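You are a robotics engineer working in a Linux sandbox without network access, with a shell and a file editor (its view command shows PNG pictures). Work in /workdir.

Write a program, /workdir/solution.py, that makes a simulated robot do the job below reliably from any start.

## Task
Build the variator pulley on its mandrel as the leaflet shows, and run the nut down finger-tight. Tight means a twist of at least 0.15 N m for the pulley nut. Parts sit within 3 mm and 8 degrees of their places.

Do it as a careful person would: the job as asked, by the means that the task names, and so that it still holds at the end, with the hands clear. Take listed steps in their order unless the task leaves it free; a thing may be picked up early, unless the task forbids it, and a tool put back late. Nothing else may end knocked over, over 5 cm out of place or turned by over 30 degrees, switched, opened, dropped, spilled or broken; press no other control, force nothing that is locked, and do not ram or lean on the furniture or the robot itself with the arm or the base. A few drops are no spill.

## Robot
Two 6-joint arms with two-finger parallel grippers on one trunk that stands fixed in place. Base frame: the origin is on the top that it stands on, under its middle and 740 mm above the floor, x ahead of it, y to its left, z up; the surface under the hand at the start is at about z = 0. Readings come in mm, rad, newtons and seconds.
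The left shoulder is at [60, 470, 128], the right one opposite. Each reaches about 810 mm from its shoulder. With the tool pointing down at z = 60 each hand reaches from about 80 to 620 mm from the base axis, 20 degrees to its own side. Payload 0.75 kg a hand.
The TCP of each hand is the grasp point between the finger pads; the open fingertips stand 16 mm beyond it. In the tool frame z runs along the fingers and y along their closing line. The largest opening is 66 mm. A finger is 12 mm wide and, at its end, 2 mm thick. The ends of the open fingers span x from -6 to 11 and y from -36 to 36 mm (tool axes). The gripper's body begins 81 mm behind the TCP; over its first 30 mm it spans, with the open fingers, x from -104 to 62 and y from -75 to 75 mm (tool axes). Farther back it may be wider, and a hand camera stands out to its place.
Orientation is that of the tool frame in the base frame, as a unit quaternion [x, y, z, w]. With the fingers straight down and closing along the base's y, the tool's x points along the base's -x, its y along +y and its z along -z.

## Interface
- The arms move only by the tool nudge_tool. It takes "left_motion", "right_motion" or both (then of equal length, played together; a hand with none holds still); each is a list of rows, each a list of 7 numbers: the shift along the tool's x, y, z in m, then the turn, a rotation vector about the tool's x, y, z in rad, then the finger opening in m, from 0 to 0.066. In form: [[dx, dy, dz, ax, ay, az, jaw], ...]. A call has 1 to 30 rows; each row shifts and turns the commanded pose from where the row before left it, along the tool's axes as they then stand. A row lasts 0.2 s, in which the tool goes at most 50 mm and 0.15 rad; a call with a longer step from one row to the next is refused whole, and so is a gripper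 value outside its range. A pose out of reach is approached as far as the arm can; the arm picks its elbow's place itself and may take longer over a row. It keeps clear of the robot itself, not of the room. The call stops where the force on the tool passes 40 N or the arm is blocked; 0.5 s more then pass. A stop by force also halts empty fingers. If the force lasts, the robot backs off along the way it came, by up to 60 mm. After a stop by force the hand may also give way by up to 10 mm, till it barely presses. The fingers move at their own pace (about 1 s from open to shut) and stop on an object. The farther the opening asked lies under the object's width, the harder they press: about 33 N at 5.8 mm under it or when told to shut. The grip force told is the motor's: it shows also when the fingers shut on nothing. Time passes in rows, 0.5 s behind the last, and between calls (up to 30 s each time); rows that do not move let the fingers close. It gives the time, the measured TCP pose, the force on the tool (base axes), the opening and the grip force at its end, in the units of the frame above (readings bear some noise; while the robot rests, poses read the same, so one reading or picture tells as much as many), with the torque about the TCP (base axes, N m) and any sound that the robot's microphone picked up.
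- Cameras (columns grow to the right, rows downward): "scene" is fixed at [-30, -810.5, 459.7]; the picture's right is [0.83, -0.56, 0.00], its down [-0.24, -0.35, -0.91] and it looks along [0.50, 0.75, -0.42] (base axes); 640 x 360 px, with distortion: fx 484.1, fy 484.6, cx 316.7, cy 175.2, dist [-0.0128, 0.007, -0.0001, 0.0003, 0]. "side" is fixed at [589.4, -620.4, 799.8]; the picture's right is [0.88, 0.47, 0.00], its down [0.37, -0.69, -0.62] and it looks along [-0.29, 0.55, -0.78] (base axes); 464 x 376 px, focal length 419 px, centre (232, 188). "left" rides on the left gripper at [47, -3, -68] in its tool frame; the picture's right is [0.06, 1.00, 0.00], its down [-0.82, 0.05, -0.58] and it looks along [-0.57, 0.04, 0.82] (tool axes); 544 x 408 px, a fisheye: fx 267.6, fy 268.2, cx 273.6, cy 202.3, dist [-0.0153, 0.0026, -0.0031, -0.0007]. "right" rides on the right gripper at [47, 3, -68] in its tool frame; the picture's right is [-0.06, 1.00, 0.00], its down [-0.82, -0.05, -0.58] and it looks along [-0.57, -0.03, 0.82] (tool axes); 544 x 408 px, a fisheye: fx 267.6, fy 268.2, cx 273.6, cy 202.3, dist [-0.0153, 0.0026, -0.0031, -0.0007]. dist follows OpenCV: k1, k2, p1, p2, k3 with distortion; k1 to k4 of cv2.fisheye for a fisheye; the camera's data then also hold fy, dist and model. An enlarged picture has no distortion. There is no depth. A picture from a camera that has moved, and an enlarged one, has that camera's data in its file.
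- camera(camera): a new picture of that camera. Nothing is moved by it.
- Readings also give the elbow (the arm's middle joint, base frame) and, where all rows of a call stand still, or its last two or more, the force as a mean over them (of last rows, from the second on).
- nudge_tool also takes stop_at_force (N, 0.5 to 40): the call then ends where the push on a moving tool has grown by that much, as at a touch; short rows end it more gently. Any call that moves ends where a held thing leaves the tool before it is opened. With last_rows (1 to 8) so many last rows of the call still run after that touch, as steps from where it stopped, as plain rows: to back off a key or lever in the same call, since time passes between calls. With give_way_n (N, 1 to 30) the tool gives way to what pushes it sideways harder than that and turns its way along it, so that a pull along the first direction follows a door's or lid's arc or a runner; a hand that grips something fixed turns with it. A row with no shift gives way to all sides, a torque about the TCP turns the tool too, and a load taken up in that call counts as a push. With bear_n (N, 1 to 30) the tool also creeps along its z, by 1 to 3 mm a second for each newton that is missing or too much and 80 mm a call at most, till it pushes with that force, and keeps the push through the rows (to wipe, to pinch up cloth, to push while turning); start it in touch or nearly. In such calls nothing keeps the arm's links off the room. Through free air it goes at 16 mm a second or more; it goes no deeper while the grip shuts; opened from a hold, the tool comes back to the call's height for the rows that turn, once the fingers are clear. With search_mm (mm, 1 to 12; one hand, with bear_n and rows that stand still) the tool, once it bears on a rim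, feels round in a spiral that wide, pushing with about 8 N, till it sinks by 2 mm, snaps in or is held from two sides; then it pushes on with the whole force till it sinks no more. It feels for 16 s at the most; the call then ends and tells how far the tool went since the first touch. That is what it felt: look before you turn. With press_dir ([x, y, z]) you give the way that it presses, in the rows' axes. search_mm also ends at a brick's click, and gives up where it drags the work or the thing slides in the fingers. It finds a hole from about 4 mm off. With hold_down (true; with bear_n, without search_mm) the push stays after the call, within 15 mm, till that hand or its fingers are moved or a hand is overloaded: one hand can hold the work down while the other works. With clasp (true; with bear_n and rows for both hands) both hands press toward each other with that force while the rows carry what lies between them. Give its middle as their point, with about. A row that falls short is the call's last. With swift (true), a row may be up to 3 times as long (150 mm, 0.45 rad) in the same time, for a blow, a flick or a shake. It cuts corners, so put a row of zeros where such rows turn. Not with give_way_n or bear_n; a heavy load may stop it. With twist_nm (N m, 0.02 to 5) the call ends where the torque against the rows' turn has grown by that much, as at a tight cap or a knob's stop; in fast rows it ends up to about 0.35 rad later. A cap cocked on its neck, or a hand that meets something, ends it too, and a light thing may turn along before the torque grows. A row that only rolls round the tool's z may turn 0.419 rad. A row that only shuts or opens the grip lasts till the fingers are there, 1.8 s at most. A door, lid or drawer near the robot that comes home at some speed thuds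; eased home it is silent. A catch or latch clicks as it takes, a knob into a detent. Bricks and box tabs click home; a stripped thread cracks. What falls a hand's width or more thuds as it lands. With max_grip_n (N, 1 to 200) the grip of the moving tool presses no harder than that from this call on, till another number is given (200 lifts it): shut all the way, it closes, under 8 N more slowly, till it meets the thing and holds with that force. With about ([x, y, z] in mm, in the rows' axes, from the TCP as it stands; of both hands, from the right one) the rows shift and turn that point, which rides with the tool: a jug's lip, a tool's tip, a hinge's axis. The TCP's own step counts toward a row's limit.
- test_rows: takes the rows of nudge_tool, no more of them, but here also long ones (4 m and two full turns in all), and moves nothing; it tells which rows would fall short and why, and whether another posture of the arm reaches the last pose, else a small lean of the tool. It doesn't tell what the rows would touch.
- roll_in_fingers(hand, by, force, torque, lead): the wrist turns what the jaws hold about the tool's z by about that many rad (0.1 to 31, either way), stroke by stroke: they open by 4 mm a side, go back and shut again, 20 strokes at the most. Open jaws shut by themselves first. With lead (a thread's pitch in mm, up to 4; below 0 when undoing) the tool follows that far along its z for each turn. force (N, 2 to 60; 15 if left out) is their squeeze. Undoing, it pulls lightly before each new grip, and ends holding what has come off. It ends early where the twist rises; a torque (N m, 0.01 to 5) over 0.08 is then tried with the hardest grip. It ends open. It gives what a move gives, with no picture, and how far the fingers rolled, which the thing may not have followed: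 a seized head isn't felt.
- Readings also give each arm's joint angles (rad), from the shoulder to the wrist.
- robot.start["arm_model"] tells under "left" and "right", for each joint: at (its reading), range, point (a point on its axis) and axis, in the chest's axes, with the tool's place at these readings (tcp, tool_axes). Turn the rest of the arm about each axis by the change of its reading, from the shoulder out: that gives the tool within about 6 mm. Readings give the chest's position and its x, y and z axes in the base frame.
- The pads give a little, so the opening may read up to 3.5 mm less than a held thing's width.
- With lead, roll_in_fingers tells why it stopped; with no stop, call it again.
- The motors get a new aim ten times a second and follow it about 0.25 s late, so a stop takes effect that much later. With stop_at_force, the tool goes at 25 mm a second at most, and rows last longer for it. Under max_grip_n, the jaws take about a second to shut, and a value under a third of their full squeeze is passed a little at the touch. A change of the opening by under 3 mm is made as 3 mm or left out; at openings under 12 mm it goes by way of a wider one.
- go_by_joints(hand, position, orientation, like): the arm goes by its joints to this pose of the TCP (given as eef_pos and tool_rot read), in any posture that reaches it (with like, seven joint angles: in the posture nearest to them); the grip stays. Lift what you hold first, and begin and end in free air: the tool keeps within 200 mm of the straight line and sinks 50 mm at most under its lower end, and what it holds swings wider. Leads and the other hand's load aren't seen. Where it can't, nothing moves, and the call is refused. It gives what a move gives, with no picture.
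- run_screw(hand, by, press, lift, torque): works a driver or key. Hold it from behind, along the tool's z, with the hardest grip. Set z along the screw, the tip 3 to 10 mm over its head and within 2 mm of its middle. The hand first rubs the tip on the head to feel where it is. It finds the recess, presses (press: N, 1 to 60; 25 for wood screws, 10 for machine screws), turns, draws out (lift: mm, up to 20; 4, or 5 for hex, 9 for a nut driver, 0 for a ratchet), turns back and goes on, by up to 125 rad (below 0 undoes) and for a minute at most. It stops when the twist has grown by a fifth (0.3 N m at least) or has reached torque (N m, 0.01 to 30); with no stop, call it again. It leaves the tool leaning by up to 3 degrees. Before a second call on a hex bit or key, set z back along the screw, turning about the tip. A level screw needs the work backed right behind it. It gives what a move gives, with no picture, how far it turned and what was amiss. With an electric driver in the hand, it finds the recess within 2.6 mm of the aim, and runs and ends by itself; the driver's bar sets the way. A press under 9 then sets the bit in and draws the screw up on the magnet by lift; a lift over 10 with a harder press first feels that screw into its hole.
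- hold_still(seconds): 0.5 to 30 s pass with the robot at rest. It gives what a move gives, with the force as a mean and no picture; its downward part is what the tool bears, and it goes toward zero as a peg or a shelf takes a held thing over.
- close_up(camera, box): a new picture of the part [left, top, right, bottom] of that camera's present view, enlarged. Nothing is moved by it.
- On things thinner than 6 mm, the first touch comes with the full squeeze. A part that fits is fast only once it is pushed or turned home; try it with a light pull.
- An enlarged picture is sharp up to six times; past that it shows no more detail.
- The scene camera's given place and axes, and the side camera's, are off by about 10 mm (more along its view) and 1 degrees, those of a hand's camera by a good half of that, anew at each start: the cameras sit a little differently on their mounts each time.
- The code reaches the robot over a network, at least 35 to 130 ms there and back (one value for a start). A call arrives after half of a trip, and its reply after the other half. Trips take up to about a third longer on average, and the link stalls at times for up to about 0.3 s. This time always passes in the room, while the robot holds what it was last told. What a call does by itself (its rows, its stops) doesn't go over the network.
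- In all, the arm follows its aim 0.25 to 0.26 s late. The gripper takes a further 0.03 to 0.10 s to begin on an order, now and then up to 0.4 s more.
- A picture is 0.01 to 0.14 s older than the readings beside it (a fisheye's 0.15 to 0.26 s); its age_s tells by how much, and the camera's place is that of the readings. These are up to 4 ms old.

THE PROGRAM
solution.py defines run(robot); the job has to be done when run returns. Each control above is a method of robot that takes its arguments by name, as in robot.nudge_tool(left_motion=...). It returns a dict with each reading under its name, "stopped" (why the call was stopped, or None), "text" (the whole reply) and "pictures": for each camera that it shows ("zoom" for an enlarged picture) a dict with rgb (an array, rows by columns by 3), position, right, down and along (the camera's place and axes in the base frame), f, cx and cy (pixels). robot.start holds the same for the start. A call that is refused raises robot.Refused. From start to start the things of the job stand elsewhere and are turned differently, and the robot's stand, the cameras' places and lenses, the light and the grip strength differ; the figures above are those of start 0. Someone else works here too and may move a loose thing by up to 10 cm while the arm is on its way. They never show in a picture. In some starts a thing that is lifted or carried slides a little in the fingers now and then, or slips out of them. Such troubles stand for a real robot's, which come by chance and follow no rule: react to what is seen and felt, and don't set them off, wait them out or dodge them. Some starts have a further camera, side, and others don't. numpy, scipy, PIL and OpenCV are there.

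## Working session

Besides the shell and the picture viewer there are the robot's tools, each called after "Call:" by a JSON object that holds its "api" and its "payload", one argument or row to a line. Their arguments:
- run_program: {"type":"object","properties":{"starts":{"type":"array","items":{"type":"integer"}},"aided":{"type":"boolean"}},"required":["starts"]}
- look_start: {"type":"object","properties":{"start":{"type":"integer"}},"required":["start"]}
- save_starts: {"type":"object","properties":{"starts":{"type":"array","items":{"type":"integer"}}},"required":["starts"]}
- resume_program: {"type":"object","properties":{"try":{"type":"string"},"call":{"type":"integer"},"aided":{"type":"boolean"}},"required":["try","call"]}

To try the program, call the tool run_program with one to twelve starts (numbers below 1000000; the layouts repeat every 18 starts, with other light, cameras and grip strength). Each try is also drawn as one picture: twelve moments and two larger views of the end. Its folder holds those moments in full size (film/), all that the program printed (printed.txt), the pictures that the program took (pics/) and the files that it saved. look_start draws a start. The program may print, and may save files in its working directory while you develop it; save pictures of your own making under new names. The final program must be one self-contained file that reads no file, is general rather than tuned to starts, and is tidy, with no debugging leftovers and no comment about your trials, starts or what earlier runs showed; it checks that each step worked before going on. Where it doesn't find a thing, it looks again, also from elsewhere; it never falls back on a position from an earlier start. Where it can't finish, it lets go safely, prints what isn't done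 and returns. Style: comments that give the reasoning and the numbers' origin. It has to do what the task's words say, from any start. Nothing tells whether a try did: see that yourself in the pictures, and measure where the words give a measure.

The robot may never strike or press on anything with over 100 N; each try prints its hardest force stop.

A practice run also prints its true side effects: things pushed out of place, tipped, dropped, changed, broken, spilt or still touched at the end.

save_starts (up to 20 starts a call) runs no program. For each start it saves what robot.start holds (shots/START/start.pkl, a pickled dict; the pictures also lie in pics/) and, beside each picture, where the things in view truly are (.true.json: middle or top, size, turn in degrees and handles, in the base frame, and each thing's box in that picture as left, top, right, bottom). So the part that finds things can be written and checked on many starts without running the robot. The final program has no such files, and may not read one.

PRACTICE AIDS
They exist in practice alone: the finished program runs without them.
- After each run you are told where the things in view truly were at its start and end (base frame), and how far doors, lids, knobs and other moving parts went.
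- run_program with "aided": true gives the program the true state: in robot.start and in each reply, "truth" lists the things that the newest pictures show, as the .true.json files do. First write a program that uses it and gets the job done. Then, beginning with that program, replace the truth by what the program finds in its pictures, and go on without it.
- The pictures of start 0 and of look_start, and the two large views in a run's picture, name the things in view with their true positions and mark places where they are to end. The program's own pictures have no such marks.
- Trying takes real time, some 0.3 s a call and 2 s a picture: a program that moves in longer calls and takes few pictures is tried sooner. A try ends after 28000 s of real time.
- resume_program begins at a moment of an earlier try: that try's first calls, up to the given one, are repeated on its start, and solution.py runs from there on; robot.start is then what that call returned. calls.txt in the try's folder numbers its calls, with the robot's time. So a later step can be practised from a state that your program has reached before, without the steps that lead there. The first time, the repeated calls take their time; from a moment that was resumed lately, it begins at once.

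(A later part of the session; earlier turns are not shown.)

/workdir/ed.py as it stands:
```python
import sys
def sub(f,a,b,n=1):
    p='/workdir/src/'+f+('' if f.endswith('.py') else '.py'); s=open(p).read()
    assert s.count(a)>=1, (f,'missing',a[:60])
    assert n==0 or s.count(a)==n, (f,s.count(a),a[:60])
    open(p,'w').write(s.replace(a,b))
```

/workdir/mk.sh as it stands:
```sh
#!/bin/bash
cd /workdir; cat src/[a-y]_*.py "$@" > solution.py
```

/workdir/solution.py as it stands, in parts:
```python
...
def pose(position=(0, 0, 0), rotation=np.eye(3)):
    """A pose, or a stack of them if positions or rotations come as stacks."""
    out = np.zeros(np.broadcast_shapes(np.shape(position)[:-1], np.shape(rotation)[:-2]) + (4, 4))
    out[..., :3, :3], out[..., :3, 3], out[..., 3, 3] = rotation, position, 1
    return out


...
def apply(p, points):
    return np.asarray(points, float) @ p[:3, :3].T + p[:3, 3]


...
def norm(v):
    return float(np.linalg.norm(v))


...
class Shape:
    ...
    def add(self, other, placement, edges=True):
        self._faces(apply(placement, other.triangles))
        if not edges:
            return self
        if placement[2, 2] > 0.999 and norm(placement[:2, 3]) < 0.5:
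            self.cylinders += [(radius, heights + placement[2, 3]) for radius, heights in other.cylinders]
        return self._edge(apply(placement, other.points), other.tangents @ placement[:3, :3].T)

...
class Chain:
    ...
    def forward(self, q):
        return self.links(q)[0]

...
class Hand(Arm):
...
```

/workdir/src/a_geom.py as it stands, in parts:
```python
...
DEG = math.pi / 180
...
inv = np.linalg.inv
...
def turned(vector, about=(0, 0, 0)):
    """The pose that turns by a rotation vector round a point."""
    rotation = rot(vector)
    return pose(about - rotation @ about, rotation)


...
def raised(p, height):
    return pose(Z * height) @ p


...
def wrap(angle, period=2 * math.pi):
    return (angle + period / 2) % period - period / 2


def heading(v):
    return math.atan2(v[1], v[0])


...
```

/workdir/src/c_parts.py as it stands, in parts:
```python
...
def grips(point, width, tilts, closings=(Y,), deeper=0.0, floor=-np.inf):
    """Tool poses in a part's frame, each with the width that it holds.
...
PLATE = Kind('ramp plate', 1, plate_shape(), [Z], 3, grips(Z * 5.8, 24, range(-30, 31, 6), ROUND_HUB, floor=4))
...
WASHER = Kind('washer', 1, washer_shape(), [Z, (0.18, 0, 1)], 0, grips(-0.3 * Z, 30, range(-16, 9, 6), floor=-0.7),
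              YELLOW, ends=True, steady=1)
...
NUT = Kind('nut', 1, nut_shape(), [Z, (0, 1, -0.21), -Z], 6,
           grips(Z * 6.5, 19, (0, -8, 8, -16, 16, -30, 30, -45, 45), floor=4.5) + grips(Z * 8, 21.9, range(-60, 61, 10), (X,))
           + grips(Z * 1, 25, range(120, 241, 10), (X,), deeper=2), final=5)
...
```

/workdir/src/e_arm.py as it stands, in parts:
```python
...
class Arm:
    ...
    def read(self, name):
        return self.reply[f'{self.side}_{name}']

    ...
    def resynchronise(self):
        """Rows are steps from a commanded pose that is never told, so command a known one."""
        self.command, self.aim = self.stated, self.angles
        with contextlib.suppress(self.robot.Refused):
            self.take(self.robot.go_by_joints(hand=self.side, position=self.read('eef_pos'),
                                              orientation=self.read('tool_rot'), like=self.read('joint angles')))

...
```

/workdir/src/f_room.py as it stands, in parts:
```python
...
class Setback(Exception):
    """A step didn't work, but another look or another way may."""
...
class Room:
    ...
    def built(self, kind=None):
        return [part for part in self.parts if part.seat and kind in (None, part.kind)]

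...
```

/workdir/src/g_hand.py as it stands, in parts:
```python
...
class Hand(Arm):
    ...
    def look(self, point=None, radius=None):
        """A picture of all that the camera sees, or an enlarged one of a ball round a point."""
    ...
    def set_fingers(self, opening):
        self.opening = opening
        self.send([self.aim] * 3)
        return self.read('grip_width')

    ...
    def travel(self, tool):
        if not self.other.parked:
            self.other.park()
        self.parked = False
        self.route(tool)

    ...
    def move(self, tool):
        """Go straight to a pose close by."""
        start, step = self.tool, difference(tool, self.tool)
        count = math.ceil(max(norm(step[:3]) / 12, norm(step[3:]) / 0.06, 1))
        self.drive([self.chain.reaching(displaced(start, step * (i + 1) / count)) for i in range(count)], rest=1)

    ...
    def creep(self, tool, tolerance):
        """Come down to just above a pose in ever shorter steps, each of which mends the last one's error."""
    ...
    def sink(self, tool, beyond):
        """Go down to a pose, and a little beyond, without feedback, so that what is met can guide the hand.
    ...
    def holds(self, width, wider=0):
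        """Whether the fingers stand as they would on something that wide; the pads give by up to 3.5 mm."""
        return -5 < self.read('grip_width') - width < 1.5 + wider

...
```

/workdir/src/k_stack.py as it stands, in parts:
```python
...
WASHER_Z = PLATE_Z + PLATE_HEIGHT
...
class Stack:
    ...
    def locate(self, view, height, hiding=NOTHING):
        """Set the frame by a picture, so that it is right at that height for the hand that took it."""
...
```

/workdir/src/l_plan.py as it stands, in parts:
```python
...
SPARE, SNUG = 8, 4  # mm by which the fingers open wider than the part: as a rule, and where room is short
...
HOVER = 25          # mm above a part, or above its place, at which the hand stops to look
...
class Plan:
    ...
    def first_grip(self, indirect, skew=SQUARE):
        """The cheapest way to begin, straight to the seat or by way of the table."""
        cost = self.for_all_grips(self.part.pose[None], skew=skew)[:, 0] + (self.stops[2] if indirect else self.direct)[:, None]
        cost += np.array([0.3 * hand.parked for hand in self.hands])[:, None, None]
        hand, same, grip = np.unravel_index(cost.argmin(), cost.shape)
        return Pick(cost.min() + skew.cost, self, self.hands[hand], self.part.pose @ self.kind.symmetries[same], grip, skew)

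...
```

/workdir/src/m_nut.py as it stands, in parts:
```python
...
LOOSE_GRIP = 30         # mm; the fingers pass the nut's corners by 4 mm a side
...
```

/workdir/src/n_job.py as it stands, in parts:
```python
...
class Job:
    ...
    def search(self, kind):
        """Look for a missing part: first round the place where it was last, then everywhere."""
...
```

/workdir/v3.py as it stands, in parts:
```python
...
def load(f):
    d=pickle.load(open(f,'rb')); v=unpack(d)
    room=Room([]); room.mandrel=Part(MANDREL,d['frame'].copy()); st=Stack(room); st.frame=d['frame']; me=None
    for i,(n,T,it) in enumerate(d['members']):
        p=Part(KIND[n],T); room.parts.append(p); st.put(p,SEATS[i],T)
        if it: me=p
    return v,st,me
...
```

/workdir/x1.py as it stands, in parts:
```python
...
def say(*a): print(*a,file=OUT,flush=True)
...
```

Call:
{"api": "run_program", "payload": {
  "starts": [73,82,84,85,86,89,91,100]
}}

```text
start 73: the program ran to its end; ended at 1309 s after 765 calls; force stops 0; side effects: none; picture: runs/029_start73/film.png
truly, at the start (base frame, mm): steel bush middle [213.0, 307.0, 17.0], turned -43.0 degrees; sliding pulley face middle [213.0, -48.0, 19.0], turned 168.0 degrees; ramp plate middle [255.0, 119.0, 5.0], turned -107.0 degrees; roller weight middle [291.0, -220.0, 17.0], turned -90.0 degrees; roller weight middle [291.0, -265.0, 17.0], turned -90.0 degrees; roller weight middle [291.0, -310.0, 17.0], turned -90.0 degrees; roller weight middle [329.0, -220.0, 17.0], turned -90.0 degrees; roller weight middle [329.0, -265.0, 17.0], turned -90.0 degrees; roller weight middle [329.0, -310.0, 17.0], turned -90.0 degrees; slide guide middle [348.0, 52.0, 10.0], turned -111.0 degrees; slide guide middle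 [283.0, -411.0, 10.0], turned 108.0 degrees; slide guide middle [131.0, -215.0, 10.0], turned 73.0 degrees; thick washer middle [417.0, -344.0, 18.0], turned -90.0 degrees; pulley nut middle [504.0, 149.0, 7.0], turned 31.0 degrees; leaflet middle [576.0, -120.0, 133.0], turned -94.0 degrees
truly, at the end (base frame, mm): steel bush middle [390.0, -60.0, 61.0], turned -46.0 degrees; sliding pulley face middle [390.0, -60.0, 63.0], turned 120.0 degrees; ramp plate middle [390.0, -60.0, 82.0], turned -121.0 degrees; roller weight middle [404.0, -82.0, 67.0], turned -60.0 degrees; roller weight middle [403.0, -37.0, 67.0], turned -120.0 degrees; roller weight middle [364.0, -59.0, 67.0], turned -180.0 degrees; roller weight middle [416.0, -60.0, 67.0], turned -180.0 degrees; roller weight middle [378.0, -37.0, 67.0], turned -60.0 degrees; roller weight middle [377.0, -82.0, 67.0], turned -120.0 degrees; slide guide middle [358.0, -41.0, 80.0], turned 149.0 degrees; slide guide middle [390.0, -97.0, 80.0], turned -90.0 degrees; slide guide middle [422.0, -42.0, 80.0], turned 29.0 degrees; thick washer middle [391.0, -60.0, 89.0], turned -2.0 degrees; pulley nut middle [390.0, -60.0, 97.0], turned -4.0 degrees
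sliding face: the right hand was stopped: stopped in row 3 (right hand): the held thing left the tool; the commanded pose is now the measured one
The pulley is built, and the nut is down and tight with about 0.35 N m.

start 82: the program ran to its end; ended at 1358 s after 739 calls; force stops 0; side effects: none; picture: runs/029_start82/film.png
truly, at the start (base frame, mm): steel bush middle [141.0, 44.0, 17.0], turned -116.0 degrees; sliding pulley face middle [211.0, 287.0, 19.0], turned 23.0 degrees; ramp plate middle [224.0, 496.0, 5.0], turned 143.0 degrees; roller weight middle [143.0, -70.0, 17.0], turned -89.0 degrees; roller weight middle [141.0, -115.0, 17.0], turned -90.0 degrees; roller weight middle [141.0, -160.0, 17.0], turned -90.0 degrees; roller weight middle [179.0, -70.0, 17.0], turned -90.0 degrees; roller weight middle [179.0, -115.0, 17.0], turned -90.0 degrees; roller weight middle [179.0, -160.0, 17.0], turned -90.0 degrees; slide guide middle [295.0, -290.0, 10.0], turned 61.0 degrees; slide guide middle [109.0, 5.0, 10.0], turned -174.0 degrees; slide guide middle [336.0, 130.0, 10.0], turned 162.0 degrees; thick washer middle [271.0, -171.0, 10.0], turned -97.0 degrees; pulley nut middle [330.0, -36.0, 7.0], turned 128.0 degrees; leaflet middle [484.0, 90.0, 133.0], turned -90.0 degrees
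truly, at the end (base frame, mm): steel bush middle [240.0, 90.0, 61.0], turned -169.0 degrees; sliding pulley face middle [240.0, 90.0, 63.0], turned 4.0 degrees; ramp plate middle [240.0, 90.0, 82.0], turned 123.0 degrees; roller weight middle [229.0, 66.0, 67.0], turned -115.0 degrees; roller weight middle [215.0, 87.0, 67.0], turned 4.0 degrees; roller weight middle [266.0, 92.0, 67.0], turned 4.0 degrees; roller weight middle [255.0, 68.0, 67.0], turned -56.0 degrees; roller weight middle [252.0, 113.0, 67.0], turned -115.0 degrees; roller weight middle [226.0, 111.0, 67.0], turned -56.0 degrees; slide guide middle [271.0, 110.0, 80.0], turned 34.0 degrees; slide guide middle [207.0, 106.0, 80.0], turned 154.0 degrees; slide guide middle [243.0, 52.0, 80.0], turned -86.0 degrees; thick washer middle [240.0, 90.0, 89.0], turned -118.0 degrees; pulley nut middle [240.0, 90.0, 97.0], turned 76.0 degrees
The pulley is built, and the nut is down and tight with about 0.30 N m.

start 84: the program ran to its end; ended at 1308 s after 718 calls; force stops 0; side effects: none; picture: runs/029_start84/film.png
truly, at the start (base frame, mm): steel bush middle [45.0, 324.0, 17.0], turned 5.0 degrees; sliding pulley face middle [169.0, 254.0, 19.0], turned 74.0 degrees; ramp plate middle [344.0, 382.0, 5.0], turned 153.0 degrees; roller weight middle [191.0, -120.0, 17.0], turned -90.0 degrees; roller weight middle [192.0, -165.0, 17.0], turned -87.0 degrees; roller weight middle [199.0, -210.0, 17.0], turned -94.0 degrees; roller weight middle [223.0, -120.0, 17.0], turned -88.0 degrees; roller weight middle [229.0, -165.0, 17.0], turned -90.0 degrees; roller weight middle [229.0, -210.0, 17.0], turned -90.0 degrees; slide guide middle [130.0, 70.0, 10.0], turned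 46.0 degrees; slide guide middle [367.0, 57.0, 6.0], turned 118.0 degrees; slide guide middle [378.0, -58.0, 10.0], turned -128.0 degrees; thick washer middle [316.0, -244.0, 18.0], turned -89.0 degrees; pulley nut middle [310.0, 228.0, 7.0], turned 124.0 degrees; leaflet middle [504.0, -53.0, 133.0], turned -90.0 degrees
truly, at the end (base frame, mm): steel bush middle [290.0, 40.0, 61.0], turned -103.0 degrees; sliding pulley face middle [290.0, 40.0, 63.0], turned 133.0 degrees; ramp plate middle [290.0, 40.0, 82.0], turned 132.0 degrees; roller weight middle [283.0, 15.0, 67.0], turned -107.0 degrees; roller weight middle [273.0, 59.0, 67.0], turned -47.0 degrees; roller weight middle [308.0, 21.0, 67.0], turned -47.0 degrees; roller weight middle [316.0, 46.0, 67.0], turned 13.0 degrees; roller weight middle [299.0, 65.0, 67.0], turned -107.0 degrees; roller weight middle [265.0, 35.0, 67.0], turned -167.0 degrees; slide guide middle [318.0, 65.0, 80.0], turned 42.0 degrees; slide guide middle [255.0, 51.0, 80.0], turned 163.0 degrees; slide guide middle [299.0, 4.0, 80.0], turned -77.0 degrees; thick washer middle [291.0, 40.0, 89.0], turned -11.0 degrees; pulley nut middle [290.0, 40.0, 97.0], turned 85.0 degrees
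washer: it stuck 10 mm above its seat
washer: it cannot be made out in the fingers
The pulley is built, and the nut is down and tight with about 0.30 N m.

start 85: the program ran to its end; ended at 1170 s after 671 calls; force stops 0; side effects: none; picture: runs/029_start85/film.png
truly, at the start (base frame, mm): steel bush middle [223.0, 274.0, 17.0], turned 21.0 degrees; sliding pulley face middle [124.0, 134.0, 19.0], turned 93.0 degrees; ramp plate middle [322.0, 274.0, 5.0], turned -42.0 degrees; roller weight middle [191.0, -220.0, 17.0], turned -90.0 degrees; roller weight middle [191.0, -265.0, 17.0], turned -90.0 degrees; roller weight middle [191.0, -310.0, 17.0], turned -90.0 degrees; roller weight middle [229.0, -220.0, 17.0], turned -90.0 degrees; roller weight middle [229.0, -265.0, 17.0], turned -90.0 degrees; roller weight middle [229.0, -310.0, 17.0], turned -90.0 degrees; slide guide middle [383.0, -166.0, 10.0], turned -148.0 degrees; slide guide middle [372.0, -239.0, 10.0], turned 110.0 degrees; slide guide middle [492.0, -277.0, 10.0], turned 58.0 degrees; thick washer middle [311.0, -277.0, 12.0], turned -101.0 degrees; pulley nut middle [80.0, -41.0, 7.0], turned 164.0 degrees; leaflet middle [527.0, -19.0, 133.0], turned -86.0 degrees
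truly, at the end (base frame, mm): steel bush middle [290.0, -60.0, 61.0], turned 20.0 degrees; sliding pulley face middle [290.0, -60.0, 63.0], turned 125.0 degrees; ramp plate middle [290.0, -60.0, 82.0], turned -116.0 degrees; roller weight middle [304.0, -82.0, 67.0], turned 125.0 degrees; roller weight middle [316.0, -58.0, 67.0], turned 5.0 degrees; roller weight middle [275.0, -39.0, 67.0], turned 125.0 degrees; roller weight middle [301.0, -37.0, 67.0], turned -115.0 degrees; roller weight middle [264.0, -62.0, 67.0], turned -175.0 degrees; roller weight middle [278.0, -83.0, 67.0], turned -115.0 degrees; slide guide middle [321.0, -39.0, 80.0], turned 35.0 degrees; slide guide middle [293.0, -97.0, 80.0], turned -85.0 degrees; slide guide middle [257.0, -44.0, 80.0], turned 155.0 degrees; thick washer middle [290.0, -59.0, 89.0], turned -144.0 degrees; pulley nut middle [290.0, -60.0, 97.0], turned -161.0 degrees
The pulley is built, and the nut is down and tight with about 0.28 N m.

start 86: the program ran to its end; ended at 1388 s after 789 calls; force stops 0; side effects: none; picture: runs/029_start86/film.png
truly, at the start (base frame, mm): steel bush middle [294.0, 68.0, 17.0], turned -57.0 degrees; sliding pulley face middle [174.0, 168.0, 19.0], turned -14.0 degrees; ramp plate middle [350.0, 216.0, 5.0], turned -153.0 degrees; roller weight middle [291.0, -220.0, 17.0], turned -90.0 degrees; roller weight middle [291.0, -265.0, 17.0], turned -90.0 degrees; roller weight middle [286.0, -310.0, 17.0], turned -90.0 degrees; roller weight middle [321.0, -220.0, 17.0], turned -90.0 degrees; roller weight middle [329.0, -265.0, 17.0], turned -90.0 degrees; roller weight middle [320.0, -310.0, 17.0], turned -90.0 degrees; slide guide middle [313.0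, -139.0, 6.0], turned -11.0 degrees; slide guide middle [311.0, -398.0, 10.0], turned 39.0 degrees; slide guide middle [348.0, 40.0, 10.0], turned -169.0 degrees; thick washer middle [411.0, -324.0, 10.0], turned -95.0 degrees; pulley nut middle [275.0, -143.0, 7.0], turned 155.0 degrees; leaflet middle [578.0, -73.0, 133.0], turned -89.0 degrees
truly, at the end (base frame, mm): steel bush middle [390.0, -60.0, 61.0], turned -73.0 degrees; sliding pulley face middle [390.0, -60.0, 63.0], turned 2.0 degrees; ramp plate middle [390.0, -60.0, 82.0], turned 120.0 degrees; roller weight middle [404.0, -82.0, 67.0], turned -58.0 degrees; roller weight middle [402.0, -37.0, 67.0], turned -118.0 degrees; roller weight middle [364.0, -61.0, 67.0], turned -178.0 degrees; roller weight middle [416.0, -59.0, 67.0], turned -178.0 degrees; roller weight middle [376.0, -38.0, 67.0], turned -58.0 degrees; roller weight middle [378.0, -83.0, 67.0], turned -118.0 degrees; slide guide middle [358.0, -42.0, 80.0], turned 152.0 degrees; slide guide middle [391.0, -97.0, 80.0], turned -88.0 degrees; slide guide middle [422.0, -41.0, 80.0], turned 31.0 degrees; thick washer middle [390.0, -60.0, 89.0], turned -136.0 degrees; pulley nut middle [390.0, -60.0, 97.0], turned 119.0 degrees
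sliding face: the fingers missed it
The pulley is built, and the nut is down and tight with about 0.35 N m.

start 89: the program ran to its end; ended at 1222 s after 653 calls; force stops 0; side effects: none; picture: runs/029_start89/film.png
truly, at the start (base frame, mm): steel bush middle [186.0, -75.0, 17.0], turned 88.0 degrees; sliding pulley face middle [341.0, 120.0, 19.0], turned -106.0 degrees; ramp plate middle [141.0, 213.0, 5.0], turned -66.0 degrees; roller weight middle [191.0, -220.0, 17.0], turned -90.0 degrees; roller weight middle [191.0, -265.0, 17.0], turned -90.0 degrees; roller weight middle [191.0, -310.0, 17.0], turned -90.0 degrees; roller weight middle [229.0, -220.0, 17.0], turned -90.0 degrees; roller weight middle [229.0, -265.0, 17.0], turned -90.0 degrees; roller weight middle [229.0, -310.0, 17.0], turned -90.0 degrees; slide guide middle [137.0, -65.0, 10.0], turned -20.0 degrees; slide guide middle [39.0, -115.0, 10.0], turned -6.0 degrees; slide guide middle [374.0, -357.0, 10.0], turned 138.0 degrees; thick washer middle [321.0, -296.0, 14.0], turned -107.0 degrees; pulley nut middle [303.0, 240.0, 7.0], turned 33.0 degrees
truly, at the end (base frame, mm): steel bush middle [290.0, -60.0, 61.0], turned 76.0 degrees; sliding pulley face middle [290.0, -60.0, 63.0], turned -120.0 degrees; ramp plate middle [290.0, -60.0, 82.0], turned -1.0 degrees; roller weight middle [303.0, -83.0, 67.0], turned -60.0 degrees; roller weight middle [316.0, -61.0, 67.0], turned 0.0 degrees; roller weight middle [277.0, -38.0, 67.0], turned -60.0 degrees; roller weight middle [303.0, -38.0, 67.0], turned -120.0 degrees; roller weight middle [264.0, -60.0, 67.0], turned -180.0 degrees; roller weight middle [277.0, -83.0, 67.0], turned -120.0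 degrees; slide guide middle [322.0, -42.0, 80.0], turned 30.0 degrees; slide guide middle [258.0, -42.0, 80.0], turned 150.0 degrees; slide guide middle [290.0, -97.0, 80.0], turned -91.0 degrees; thick washer middle [290.0, -61.0, 89.0], turned -63.0 degrees; pulley nut middle [290.0, -60.0, 97.0], turned -48.0 degrees
The pulley is built, and the nut is down and tight with about 0.28 N m.

start 91: the program ran to its end; ended at 1322 s after 757 calls; force stops 0; side effects: none; picture: runs/029_start91/film.png
truly, at the start (base frame, mm): steel bush middle [213.0, 307.0, 17.0], turned -43.0 degrees; sliding pulley face middle [213.0, -48.0, 19.0], turned 168.0 degrees; ramp plate middle [255.0, 119.0, 5.0], turned -107.0 degrees; roller weight middle [291.0, -220.0, 17.0], turned -90.0 degrees; roller weight middle [291.0, -265.0, 17.0], turned -90.0 degrees; roller weight middle [291.0, -310.0, 17.0], turned -90.0 degrees; roller weight middle [329.0, -220.0, 17.0], turned -90.0 degrees; roller weight middle [329.0, -265.0, 17.0], turned -90.0 degrees; roller weight middle [329.0, -310.0, 17.0], turned -90.0 degrees; slide guide middle [348.0, 52.0, 10.0], turned -111.0 degrees; slide guide middle [283.0, -411.0, 10.0], turned 108.0 degrees; slide guide middle [131.0, -215.0, 10.0], turned 73.0 degrees; thick washer middle [417.0, -344.0, 18.0], turned -90.0 degrees; pulley nut middle [504.0, 149.0, 7.0], turned 31.0 degrees; leaflet middle [576.0, -120.0, 133.0], turned -94.0 degrees
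truly, at the end (base frame, mm): steel bush middle [390.0, -60.0, 61.0], turned -40.0 degrees; sliding pulley face middle [389.0, -60.0, 63.0], turned 129.0 degrees; ramp plate middle [390.0, -60.0, 82.0], turned -112.0 degrees; roller weight middle [406.0, -80.0, 67.0], turned -51.0 degrees; roller weight middle [399.0, -36.0, 67.0], turned -111.0 degrees; roller weight middle [364.0, -64.0, 67.0], turned 9.0 degrees; roller weight middle [415.0, -56.0, 67.0], turned -171.0 degrees; roller weight middle [373.0, -40.0, 67.0], turned -51.0 degrees; roller weight middle [380.0, -84.0, 67.0], turned -111.0 degrees; slide guide middle [354.0, -46.0, 80.0], turned 159.0 degrees; slide guide middle [395.0, -97.0, 80.0], turned -82.0 degrees; slide guide middle [419.0, -37.0, 80.0], turned 38.0 degrees; thick washer middle [390.0, -60.0, 89.0], turned -22.0 degrees; pulley nut middle [390.0, -60.0, 97.0], turned 20.0 degrees
sliding face: the fingers missed it
slide guide: it is not as it was
nut: the fingers missed it
The pulley is built, and the nut is down and tight with about 0.33 N m.

start 100: the program ran to its end; ended at 1510 s after 826 calls; force stops 0; side effects: none; picture: runs/029_start100/film.png
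truly, at the start (base frame, mm): steel bush middle [141.0, 44.0, 17.0], turned -116.0 degrees; sliding pulley face middle [211.0, 287.0, 19.0], turned 23.0 degrees; ramp plate middle [224.0, 496.0, 5.0], turned 143.0 degrees; roller weight middle [143.0, -70.0, 17.0], turned -89.0 degrees; roller weight middle [141.0, -115.0, 17.0], turned -90.0 degrees; roller weight middle [141.0, -160.0, 17.0], turned -90.0 degrees; roller weight middle [179.0, -70.0, 17.0], turned -90.0 degrees; roller weight middle [179.0, -115.0, 17.0], turned -90.0 degrees; roller weight middle [179.0, -160.0, 17.0], turned -90.0 degrees; slide guide middle [295.0, -290.0, 10.0], turned 61.0 degrees; slide guide middle [109.0, 5.0, 10.0], turned -174.0 degrees; slide guide middle [336.0, 130.0, 10.0], turned 162.0 degrees; thick washer middle [271.0, -171.0, 10.0], turned -97.0 degrees; pulley nut middle [330.0, -36.0, 7.0], turned 128.0 degrees; leaflet middle [484.0, 90.0, 133.0], turned -90.0 degrees
truly, at the end (base frame, mm): steel bush middle [240.0, 90.0, 61.0], turned -168.0 degrees; sliding pulley face middle [240.0, 90.0, 63.0], turned 3.0 degrees; ramp plate middle [240.0, 90.0, 82.0], turned 122.0 degrees; roller weight middle [215.0, 87.0, 67.0], turned 3.0 degrees; roller weight middle [229.0, 66.0, 67.0], turned -117.0 degrees; roller weight middle [266.0, 91.0, 67.0], turned 3.0 degrees; roller weight middle [255.0, 68.0, 67.0], turned -57.0 degrees; roller weight middle [252.0, 113.0, 67.0], turned -117.0 degrees; roller weight middle [226.0, 111.0, 67.0], turned -57.0 degrees; slide guide middle [242.0, 53.0, 80.0], turned -87.0 degrees; slide guide middle [271.0, 109.0, 80.0], turned 32.0 degrees; slide guide middle [208.0, 107.0, 80.0], turned 153.0 degrees; thick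 washer middle [240.0, 91.0, 89.0], turned 60.0 degrees; pulley nut middle [240.0, 90.0, 97.0], turned 72.0 degrees
sliding face: the left hand was stopped: stopped in row 11 (left hand): the held thing left the tool; the commanded pose is now the measured one
slide guide: it is not as it was
washer: the fingers met something
The pulley is built, and the nut is down and tight with about 0.36 N m.
```

```bash
cd /workdir && f(){ grep -v "\[k\|creep" runs/029_start$1/out.txt | cut -c1-170 | grep -B$3 -A$4 "$2"; }; echo ==84; f 84 "stuck 10" 22 30; echo ==86; f 86 "missed it" 6 1; echo ==91; f 91 "missed it" 5 3; echo ==100; f 100 "left the tool" 6 8;  f 100 "met something" 7 8; echo ==73; f 73 "left the tool" 5 6
```

```text
==84
choose washer 1.3 right 1 skew [0. 0. 0.] [ 314.96 -242.99   18.21] 814.4
  hover 0.74 119 [ 0.07 -0.23  0.19  0.14  0.28  0.  ]
  colour 1.0
   sink 0.6 [ 0.35 -1.46 -0.8 ] [0.7, 1.1, 4.0]
  grip 28.8 32.9 [ 0.63 -1.58 -1.05]
   firm 0.81 140  moved 0.81 140
  hold 0.81 140 [ 0.12 -0.19 -0.09 -0.11 -0.05  0.02] 28.8
deliver right True [291.36  41.61  87.9 ] lean 10
  stack 0.72 85 [0.69 1.37 0.27] [ 0.07 -0.1  -0.21]
   firm 0.80 135  moved 0.80 135
  hold 0.8 135 [ 0.09  0.   -0.05 -0.06  2.93  0.02] 28.8
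   sink 11.2 [ 0.13  0.12 13.54] [0.7, 1.3, 6.5]
   sink 6.2 [ 0.33  0.21 11.52] [-2.5, -5.1, 6.6]
   sink 1.2 [0.27 0.3  9.58] [-1.3, -4.5, 10.6]
   wiggle [0.21 0.75 9.81] [0.9, 2.1, -1.7]
   sink 4.8 [0.64 0.97 9.7 ] [-2.7, -6.4, 8.6]
   wiggle [ 0.64  1.11 10.79] [0.3, -0.2, -2.8]
   sink 5.8 [ 0.23  1.32 10.96] [0.5, 0.4, -3.4]
   sink 0.8 [ 1.18  1.97 10.55] [-0.5, -0.5, 10.2]
   wiggle [ 0.76  2.06 10.69] [4.0, 11.0, -0.2]
   sink 5.7 [ 1.03  1.97 10.31] [6.1, 14.9, 2.6]
   sink 0.7 [1.34 2.2  9.74] [2.3, 2.7, 13.8]
SETBACK it stuck 10 mm above its seat
deliver right True [292.05  42.98  88.16] lean 13
  stack 0.69 71 [-0.07 -0.32  0.15] [-0.06 -0.05 -0.16]
   firm 0.23 -58  moved 0.31 -29
  hold 0.31 -29 [ 1.73  0.38  1.56 -0.44 18.15  0.13] 28.8
SETBACK it cannot be made out in the fingers
deliver right False [199.98 -50.02   0.28] lean 12
   firm 0.19 -70  moved 0.27 -38
  hold 0.27 -38 [ 0.27  0.28  1.7  -0.57 31.18  0.17] 28.8
   sink 20.5 [-0.31 -0.15 20.69] [0.1, 0.5, 3.6]
   sink 15.5 [ 0.29 -0.07 16.79] [0.6, 1.3, 4.2]
   sink 10.5 [ 0.33 -0.41 10.94] [0.5, 0.9, 3.7]
   sink 5.5 [ 0.72 -0.08  8.63] [-0.4, -1.9, 8.7]
search washer [200.68 -50.31  23.93]
examine [202. -54.   0.] 32 [('washer', 0.71, 111), ('washer', 0.71, 110), ('washer', 0.7, 107)]
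choose washer 0.5 left 2 skew [0. 0. 0.] [200.36 -54.63   1.92] 892.4
  hover 0.79 135 [ 0.8   0.31  0.81 -0.4  -0.11 -0.  ]
  colour 1.0
   sink 1.5 [ 0.6  -0.06  1.06] [1.3, -2.0, 3.5]
   sink -0.0 [ 0.43 -0.06  0.97] [2.4, -5.1, 9.5]
  grip 28.8 33.0 [-0.45 -0.64  1.19]
   firm 0.82 137  moved 0.82 137
  hold 0.82 137 [-0.29 -0.04  0.02  0.08  0.21 -0.01] 28.8
deliver left True [291.97  42.66  88.32] lean 4
  stack 0.76 77 [-0.35 -0.73 -0.44] [ 0.4  -0.44  0.11]
   firm 0.82 136  moved 0.82 136
  hold 0.82 136 [ 0.04 -0.01 -0.03 -0.14  0.44  0.01] 28.8
   sink 11.0 [-0.07 -0.12 12.1 ] [0.1, -2.3, 3.8]
   sink 6.0 [-0.02  0.18  6.12] [0.1, -1.8, 3.6]
   sink 1.0 [-0.39  0.18  2.11] [1.2, -1.8, 3.8]
   sink -3.0 [-0.16 -0.18  0.21] [-1.0, -0.5, 11.9]
==86
  hover 0.8 376 [-0.26  0.03  0.46 -0.16 -0.11  0.07]
  colour 0.94
   sink 2.4 [0.   0.42 5.56] [-0.6, -0.9, 4.0]
   sink 0.0 [-0.05  0.59  2.08] [1.7, 4.0, 3.1]
   sink -1.5 [ 0.11 -0.35 -2.29] [-4.6, -12.1, 0.8]
  grip 33.6 32.9 [ 0.33 -0.35 -2.43]
SETBACK the fingers missed it
choose sliding face 4.2 right 8 skew [0. 0. 0.] [178.05 164.45  17.49] 320.9
==91
  hover 0.8 426 [-0.38  0.22 -0.37  0.24 -0.21 -0.1 ]
  colour 0.96
   sink 1.4 [-0.68  0.19  1.15] [1.5, 1.0, 4.3]
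   sink -0.1 [-0.6   0.55 -0.4 ] [0.6, 1.4, 4.0]
  grip 33.6 32.5 [-0.74  0.33 -1.36]
SETBACK the fingers missed it
choose sliding face 0.2 right 3 skew [0. 0. 0.] [213.43 -50.2   19.64] 315.0
  hover 0.81 430 [-0.27 -0.32 -0.08 -0.07  0.07 -0.1 ]
  colour 0.95
--
   colour 0.99
  NUT 0.82 167 6.88 [ 0.33 -0.38  6.93] [ 0.65 -0.3  -0.35]
   sink 2.5 [0.12 0.6  6.46] [7.4, 9.2, 3.2]
   sink 0.0 [-1.05 -0.49 -4.76] [0.2, 0.0, 1.2]
  nut grip 22.6 33.4 [-2.63  0.13 -5.15]
SETBACK the fingers missed it
  stack 0.68 70 [-0.09 -0.15 -0.06] [-0.53  1.13 -0.02]
   colour 0.99
  NUT 0.81 165 6.93 [ 0.34 -0.42  6.86] [ 0.52 -0.44  0.15]
==100
   sink 1.7 [ 0.01 -0.07  2.32] [0.2, -0.9, 4.4]
   sink 0.0 [ 0.74 -0.33  0.66] [-0.5, -1.1, 4.6]
  grip 27.5 27.3 [ 0.64 -0.23  0.38]
   firm 0.79 343  moved 0.79 344
  hold 0.79 343 [-0.32  0.19  0.19 -0.08  0.01 -0.16] 27.5
deliver left True [239.44  93.22  44.77] lean 0
SETBACK the left hand was stopped: stopped in row 11 (left hand): the held thing left the tool; the commanded pose is now the measured one
search sliding face [313.83  91.12 153.53]
examine [326. 172.   0.] 150 [('sliding face', 0.79, 388), ('sliding face', 0.79, 387)]
choose sliding face 0.4 left 40 skew [0. 0. 0.] [350.08 172.68  20.22] 361.0
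  hover 0.82 416 [ 0.75 -0.63 -0.35  0.11 -0.08  0.12]
  colour 0.96
   sink 0.0 [-0.28  0.72 -0.68] [1.2, -1.5, 3.0]
  grip 27.0 26.8 [-0.25  0.76 -1.03]
   firm 0.77 306  moved 0.77 307
   colour 1.0
  SEATED slide guide 0.85 132 1.6 1.4 [ 0.18 -0.46  1.53 -1.19  0.73  0.33]
choose washer 3.1 right 0 skew [0. 0. 0.] [ 274.17 -167.81    9.67] 1091.2
  hover 0.79 139 [ 0.78 -0.52  0.16  0.23 -0.15 -0.  ]
  colour 0.99
   sink 0.0 [-0.49  0.56  1.83] [-0.2, -1.5, 12.4]
   sink -1.5 [-0.56  0.51  1.85] [0.0, -3.7, 16.1]
SETBACK the fingers met something
choose washer 3.0 right 0 skew [0. 0. 0.] [ 274.95 -168.33    9.83] 1110.1
  hover 0.83 152 [ 0.04  0.04  0.23 -0.05 -0.08 -0.  ]
  colour 1.0
   sink 1.4 [-0.01  0.88  1.76] [0.9, 1.5, 3.3]
   sink -0.1 [-0.02  0.87  1.69] [0.6, 2.6, 9.8]
  grip 27.5 27.2 [-0.02  1.03  1.63]
   firm 0.28 -37  moved 0.84 136
  hold 0.84 136 [-2.87 -0.05  0.41  0.42  1.49 -0.12] 27.5
==73
   sink 12.0 [-1.    0.04 12.49] [0.2, 0.1, 0.0]
   sink 7.0 [-1.05 -0.28  7.45] [0.8, 0.4, 0.2]
   sink 2.0 [-1.16 -0.21  2.86] [1.1, 1.3, 1.3]
   sink -3.0 [-0.57  0.41 -0.69] [0.9, 0.5, 6.2]
   sink -4.5 [-0.37  0.66 -0.78] [0.8, 1.7, 8.3]
SETBACK the right hand was stopped: stopped in row 3 (right hand): the held thing left the tool; the commanded pose is now the measured one
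choose sliding face 0.2 right 3 skew [0. 0. 0.] [391.49 -61.02  64.  ] 329.7
  hover 0.81 410 [-0.12  0.06 -0.52  0.13  0.06  0.47]
  colour 0.96
   sink 1.7 [0.32 0.03 1.33] [1.4, 3.3, 3.7]
   sink 0.0 [ 1.25 -1.29 -1.23] [6.7, 7.6, 9.9]
  grip 26.7 33.5 [ 0.62 -0.58 -1.1 ]
```

```bash
cd /workdir && cat y1.py; OMP_NUM_THREADS=1 python y1.py 029 028 027 2>&1 | cut -c1-200
```

```text
import sys,glob,pickle,math
for run in sys.argv[1:]:
    o=[]
    for f in sorted(glob.glob(f'runs/{run}/d*_inspect.pkl')):
        d=pickle.load(open(f,'rb')); F=d['frame']; o.append('%s%.0f'%(d['members'][-1][0].split()[-1][0],math.degrees(math.atan2(F[1,0],F[0,0]))+90))
    print(run,' '.join(o))
029 
028 
027 
```

```bash
cd /workdir && OMP_NUM_THREADS=1 python y1.py $(cd runs; ls -d 029_* 028_*) 2>&1 | cut -c1-200
```

```text
028_start68 b3 f3 r3 r3 r1 r2 r1 r-2 p-0 g-0 g-1 g-1 w0 n0 n-0 n-0 n-0 n0 n0 n0 n-0 n0 n-0 n-0 n0 n-0
028_start69 b3 f3 r3 r4 r4 r7 r4 r5 r1 p1 g1 g1 g-0 w0 n0 n0 n0 n0 n0 n0 n0 n0 n0 n0 n0 n0 n0
028_start70 b3 f3 r3 r3 r1 r1 r3 r3 p3 g4 g6 g6 w6 n5 n6 n5 n5 n5 n5 n5 n5 n5 n5 n6 n5
028_start71 b3 f3 r3 r1 r3 r1 r1 r-1 r-1 r-2 r-4 r-4 p-4 g-4 g-3 g-3 w-2 n-3 n-2 n-2 n-2 n-2 n-2 n-2 n-2 n-2 n-2 n-3 n-2 n-2
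028_start73 b3 f3 r3 r1 r2 r1 r2 r2 p3 g4 g4
028_start75 b2 f2 r2 r1 r-1 r-1 r-0 r2 r0 p1 g1 g1 g0 w-1 n-0 n-0 n-0 n-0 n-0 n-0 n-1 n-0 n-0 n-0 n-0 n-0 n-1
028_start82 b4 f4 r3 r0 r-1 r-2 r-2 r-1 r-3
029_start100 b4 f4 r4 r2 r7 r2 r4 r4 p5 g5 g4 g4 g5 g6 w5 n5 n5 n5 n5 n5 n5 n5 n6 n5 n5 n5 n5
029_start73 b3 f3 r4 r2 r3 r3 r1 r-0 p1 g1 g0 g2 w3 n3 n3 n3 n3 n2 n3 n3 n3 n3 n3 n3 n3 n3
029_start82 b4 f4 r3 r3 r6 r5 r8 r7 p5 g5 g6 g5 w6 n6 n6 n6 n6 n6 n6 n6 n6 n6 n6 n6 n6
029_start84 b2 f2 r2 r2 r4 r4 r5 r5 p8 g8 g11 g15 w14 n14 n14 n13 n13 n14 n14 n14 n14 n13 n14 n14 n13
029_start85 b3 f3 r3 r4 r8 r8 r8 r6 p6 g6 g7 g7 w7 n7 n6 n6 n6 n6 n6 n6 n6 n6 n6 n6 n6 n6
029_start86 b3 f3 r2 r3 r4 r4 r3 r3 r2 p2 g3 g4 g3 w4 n4 n5 n4 n4 n4 n4 n4 n4 n4 n4 n4 n4 n4
029_start89 b3 f3 r3 r-1 r0 r-0 r-1 r1 r1 r1 p1 g2 g1 g2 w2 n1 n1 n1 n1 n1 n1 n1 n1 n2 n2 n1 n2 n1
029_start91 b3 f3 r4 r4 r4 r4 r5 r3 p3 g3 g7 g8 w12 n11 n11 n11 n11 n11 n11 n11 n11 n11 n11 n11 n11 n11
```

View /workdir/runs/029_start84/film.png

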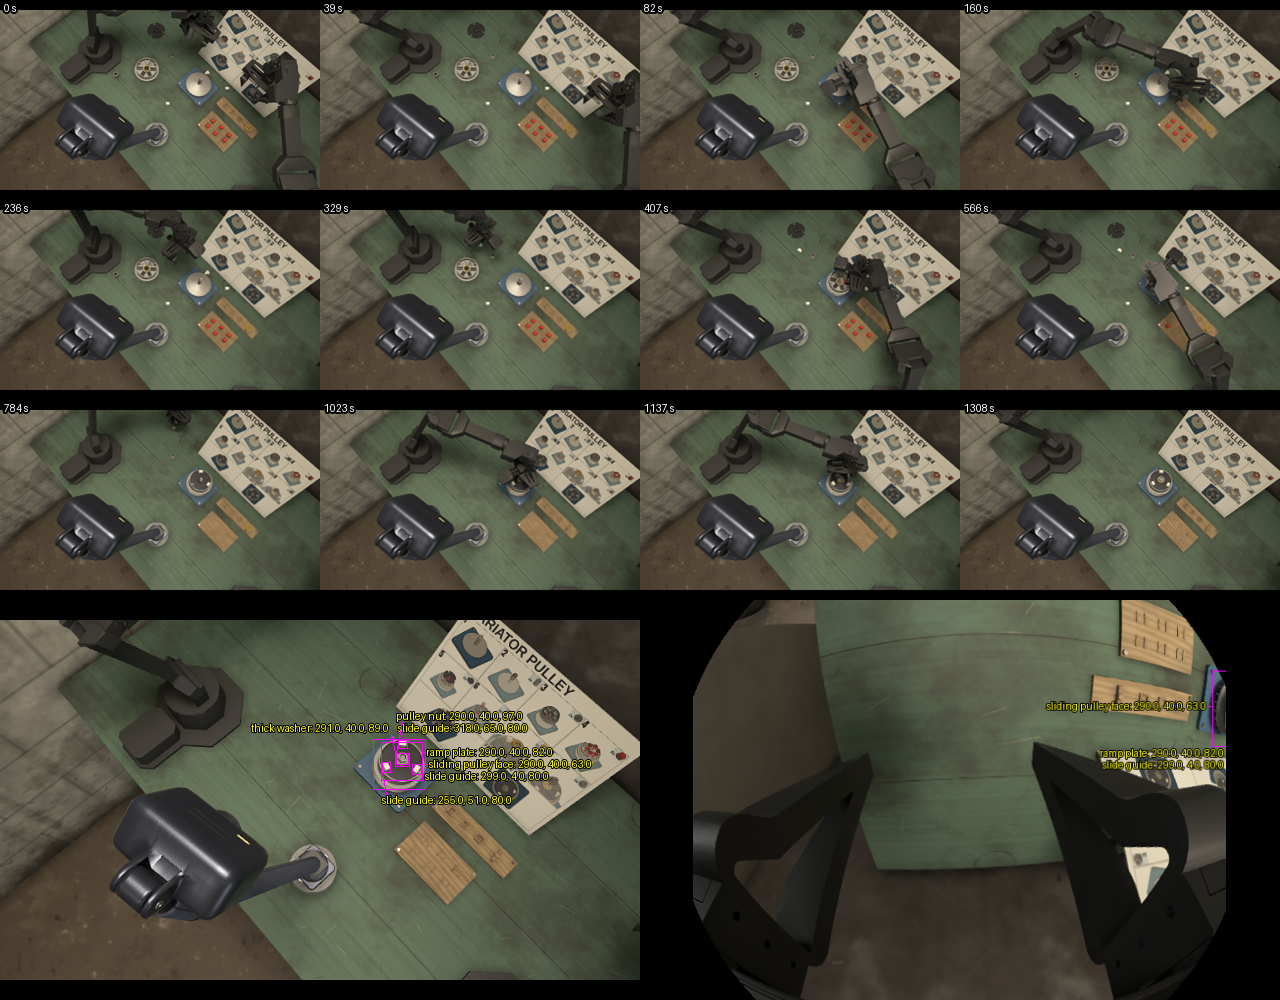

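```bash
cd /workdir && cat src/a_geom.py | sed -n 1,125p
```

```text
import collections
import contextlib
import functools
import itertools
import math

import cv2
import numpy as np
from scipy import ndimage
from scipy.optimize import least_squares
from scipy.spatial.transform import Rotation

DEG = math.pi / 180
X, Y, Z = np.eye(3)
inv = np.linalg.inv


# --------------------------------------------------------------------------
# Poses are 4x4 matrices; lengths are in mm.
# --------------------------------------------------------------------------

def rot(vector):
    return cv2.Rodrigues(np.asarray(vector, float))[0]


def rotvec(matrix):
    m = matrix
    sine = np.array([m[2, 1] - m[1, 2], m[0, 2] - m[2, 0], m[1, 0] - m[0, 1]]) / 2
    cosine, size = (m[0, 0] + m[1, 1] + m[2, 2] - 1) / 2, math.sqrt(sine @ sine)
    if cosine < -0.99:
        return Rotation.from_matrix(m[:3, :3]).as_rotvec()
    return sine * (math.atan2(size, cosine) / size if size > 1e-12 else 1.0)


def spin(axis, angles):
    """Rotation matrices round one axis by an angle or an array of them."""
    x, y, z = axis
    cross = np.array([[0, -z, y], [z, 0, -x], [-y, x, 0]])
    angles = np.asarray(angles)[..., None, None]
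    return np.eye(3) + np.sin(angles) * cross + (1 - np.cos(angles)) * (cross @ cross)


def pose(position=(0, 0, 0), rotation=np.eye(3)):
    """A pose, or a stack of them if positions or rotations come as stacks."""
    out = np.zeros(np.broadcast_shapes(np.shape(position)[:-1], np.shape(rotation)[:-2]) + (4, 4))
    out[..., :3, :3], out[..., :3, 3], out[..., 3, 3] = rotation, position, 1
    return out


def turned(vector, about=(0, 0, 0)):
    """The pose that turns by a rotation vector round a point."""
    rotation = rot(vector)
    return pose(about - rotation @ about, rotation)


def upright(position, yaw=0.0):
    return pose(position, spin(Z, yaw))


def raised(p, height):
    return pose(Z * height) @ p


def apply(p, points):
    return np.asarray(points, float) @ p[:3, :3].T + p[:3, 3]


def unit(v):
    v = np.asarray(v, float)
    return v / (np.linalg.norm(v, axis=-1, keepdims=True) + 1e-12)


def norm(v):
    return float(np.linalg.norm(v))


def wrap(angle, period=2 * math.pi):
    return (angle + period / 2) % period - period / 2


def heading(v):
    return math.atan2(v[1], v[0])


def polar(radius, angle, z=0.0):
    return np.array([radius * math.cos(angle), radius * math.sin(angle), z])


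def angle_between(a, b):
    return math.acos(np.clip(unit(a) @ unit(b), -1, 1))


def swing(a, b):
    """Rotation vector of the shortest turn from direction a to direction b."""
    return unit(np.cross(a, b)) * angle_between(a, b)


def difference(a, b):
    """Shift and turn, in the outer axes, that lead from pose b to pose a."""
    return np.r_[a[:3, 3] - b[:3, 3], rotvec(a[:3, :3] @ b[:3, :3].T)]


def displaced(p, step):
    return pose(p[:3, 3] + step[:3], rot(step[3:]) @ p[:3, :3])


# --------------------------------------------------------------------------
# Shapes: triangles that hide things, and edges that show in a picture.
# --------------------------------------------------------------------------

NOTHING = np.zeros((0, 3, 3))


class Shape:
    def __init__(self):
        self.triangles = NOTHING
        self.points = np.zeros((0, 3))
        self.tangents = np.zeros((0, 3))
        self.cylinders = []

    def line(self, a, b, step=1.0):
        a, b = np.asarray(a, float), np.asarray(b, float)
        count = max(1, round(norm(b - a) / step))
        share = (np.arange(count)[:, None] + 0.5) / count
        return self._edge(a + share * (b - a), np.tile(unit(b - a), (count, 1)))
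```

```bash
cd /workdir && cat > /tmp/e.py <<'E'
import sys; sys.path.insert(0,'/workdir')
from ed import sub
sub('g_hand','''    def holds(self, width, wider=0):
        """Whether the fingers stand as they would on something that wide; the pads give by up to 3.5 mm."""
        return -5 < self.read('grip_width') - width < 1.5 + wider
''','''    def close_on(self, tool, width, wider=0):
        """Come down round something that wide, and shut the fingers on it."""
        opening = self.opening
        self.creep(raised(tool, 4), 0.9)
        if self.sink(tool, 0) > 2.6:        # half of what the fingers get hold of on a hub
            raise Setback('the fingers met something')
        self.set_fingers(0)
        say('  grip', self.read('grip_width'), self.read('finger_force'), (self.tool - tool)[:3, 3])  # DBG
        if not -5 < self.read('grip_width') - width < 1.5 + wider:      # the pads give by up to 3.5 mm
            self.set_fingers(opening)
            raise Setback('the fingers missed it')

    @contextlib.contextmanager
    def gripping(self, tool, width):
        """Hold something that stays on the mandrel, and let go of it whatever happens."""
        opening = self.opening
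        self.close_on(tool, width)
        try:
            yield
        finally:
            stopped = self.reply['stopped']
            self.set_fingers(opening)
            if stopped:
                self.resynchronise()

    def rise(self, height):
        """Lift the open hand. Where a finger still touched a part, the robot takes that for a loss and stops once."""
        above = raised(self.tool, height)
        try:
            self.move(above)
        except Setback:
            self.resynchronise()
            self.move(above)
''')
sub('m_nut','''        """Hold the nut, with the last joint near that angle, and let go of it whatever happens."""
''','''        """Hold the nut with the last joint near that angle, and keep track of how far it is turned."""
''')
sub('m_nut','''        hand.creep(raised(tool, 4), 0.8)
        if hand.sink(tool, 0) > 3:
            raise Setback('the fingers met something')
        try:
            hand.set_fingers(0)
            say('  nut grip', hand.read('grip_width'), hand.read('finger_force'), (hand.tool - tool)[:3, 3])  # DBG
            if not hand.holds(NUT.widths[0]):
                raise Setback('the fingers missed it')
''','''        with hand.gripping(tool, NUT.widths[0]):
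''')
sub('m_nut','''        finally:
            stopped = hand.reply['stopped']
            hand.set_fingers(LOOSE_GRIP)
            if stopped:
                hand.resynchronise()
''','')
sub('n_job','''        tool = part.pose @ approach
        hand.creep(raised(tool, 4), 1.0)
        if hand.sink(tool, 0) > (1.8 if kind is WASHER else 3):      # about half of what the fingers would get hold of
            raise Setback('the fingers met something')
        hand.set_fingers(0)
        say('  grip', hand.read('grip_width'), hand.read('finger_force'), (hand.tool - tool)[:3, 3])  # DBG
        if not hand.holds(width, skew.wider):
            hand.set_fingers(opening)
            raise Setback('the fingers missed it')
''','''        hand.close_on(part.pose @ approach, width, skew.wider)
''')
sub('n_job','hand.opening = opening = width','hand.opening = width')
sub('n_job','''      # the pads give 1.5 mm of that
        hand.move(raised(hand.tool, rise))
''','''      # the pads give 1.5 mm of that
        hand.rise(rise)
''')
sub('n_job','''        hand.move(raised(hand.tool, 2 * HOVER))
''','''        hand.rise(2 * HOVER)
''')
sub('n_job','''            self.search(seat.kind)
        else:
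''','''            self.search(seat.kind)
        elif seat.kind is WASHER and abs(self.stack.askew) > MOST_ASKEW and self.turns_left:
            self.turns_left -= 1
            self.turn_back()
        else:
''')
sub('n_job','''has failed to go in

''','''has failed to go in
        self.turns_left = 3         # of the whole pulley, back to how the leaflet draws it

''')
sub('n_job','''    def verify(self, hand, part):
''','''    def turn_back(self):
        """The pulley spins freely, and each part that goes in nudges it round. Turn it back by the plate's hub."""
        stack, plate = self.stack, self.room.built(PLATE)[0]
        _, _, hand, placement, grip, _ = Plan(self.hands, self.room, plate, plate.pose, 0).first_grip(False)
        on_hub = inv(stack.frame) @ placement @ PLATE.grips[grip]
        hand.opening = PLATE.widths[grip] + SPARE
        hand.travel(raised(stack.frame @ on_hub, 2 * HOVER))
        stack.locate(stack.look(hand), WASHER_Z)
        say('turn back', round(stack.askew / DEG, 1))  # DBG
        with hand.gripping(stack.frame @ on_hub, PLATE.widths[grip]):
            hand.move(turned(-Z * stack.askew, stack.middle) @ hand.tool)
        hand.rise(2 * HOVER)
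        stack.locate(stack.look(hand), WASHER_Z)
        say('turned back', round(stack.askew / DEG, 1))  # DBG

    def verify(self, hand, part):
''')
sub('k_stack','''        # As the leaflet draws it, and ahead by the 3 degrees that tightening the nut drags the pulley round.
        self.frame = room.mandrel.pose @ turned(Z * -87 * DEG)
''','''        self.frame = room.mandrel.pose @ turned(Z * DRAWN_YAW)

    @property
    def askew(self):
        """How far the pulley is turned from the way the leaflet draws it."""
        return wrap(heading((inv(self.room.mandrel.pose) @ self.frame)[:, 0]) - DRAWN_YAW, 120 * DEG)
''')
sub('k_stack','''SEATS = (''','''DRAWN_YAW = -88.5 * DEG                 # of a rib in the leaflet, less the 1.5 degrees that the nut drags it round
MOST_ASKEW = 2.5 * DEG                  # 1.6 mm at the guides, about half of what is allowed
SEATS = (''')
E
python /tmp/e.py && ./mk.sh x1.py && OMP_NUM_THREADS=1 python mock.py 0; grep -n "wrap(" src/*.py
```

```text
The pulley is built, and the nut is down and tight with about 0.35 N m.
0 calls 467 pics 76 t 673 cpu 31
src/a_geom.py:77:def wrap(angle, period=2 * math.pi):
src/k_stack.py:39:        return wrap(heading((inv(self.room.mandrel.pose) @ self.frame)[:, 0]) - DRAWN_YAW, 120 * DEG)
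```

```bash
cd /workdir && cat > x3.py <<'E'


# practice only: let go of parts near the mandrel, to exercise the recovery
_drive=Hand.drive; DROPPED=set(); RNG=[]
DROP_KINDS=set(DROPS)
def drive(self,path,**o):
    if not RNG: RNG.append(np.random.default_rng(int(self.robot.start['pictures']['scene']['rgb'].sum())))
    if self.load and self.load.kind.name in DROP_KINDS and self.load.kind.name not in DROPPED and self.room.mandrel:
        m=self.room.mandrel.pose[:3,3]
        P=[apply(self.chain.forward(q)@self.hold,self.load.kind.middle) for q in path]
        near=[i for i,p in enumerate(P) if norm((p-m)[:2])<50 and p[2]>100]
        if near and RNG[0].random()<(0.35 if self.load.kind.count>3 else 0.7):
            k=near[RNG[0].integers(len(near))]; DROPPED.add(self.load.kind.name)
            _drive(self,path[:k+1])
            say('INJECT',self.load.kind.name,P[k]-m)
            self.set_fingers(self.read('grip_width')+10)
            raise Setback('injected drop')
    return _drive(self,path,**o)
Hand.drive=drive
E
echo "DROPS=['steel bush','roller','slide guide','washer','nut']" > x4.py; ./mk.sh x1.py x4.py x3.py; python -c "import ast;ast.parse(open('solution.py').read())"; sed -i "s/'SETBACK\\\\|DONE'/'SETBACK\\\\|DONE\\\\|INJECT\\\\|turn.* back'/" show.sh; cat show.sh
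```

```text
#!/bin/bash
# summary of a run: setbacks and endings
for d in /workdir/runs/$1_start*; do echo "$(basename $d): $(grep -h 'SETBACK\|DONE\|INJECT\|turn.* back' $d/out.txt | cut -c1-90 | uniq -c | sed 's/  */ /g; s/SETBACK //' | tr '\n' ';')"; done
```

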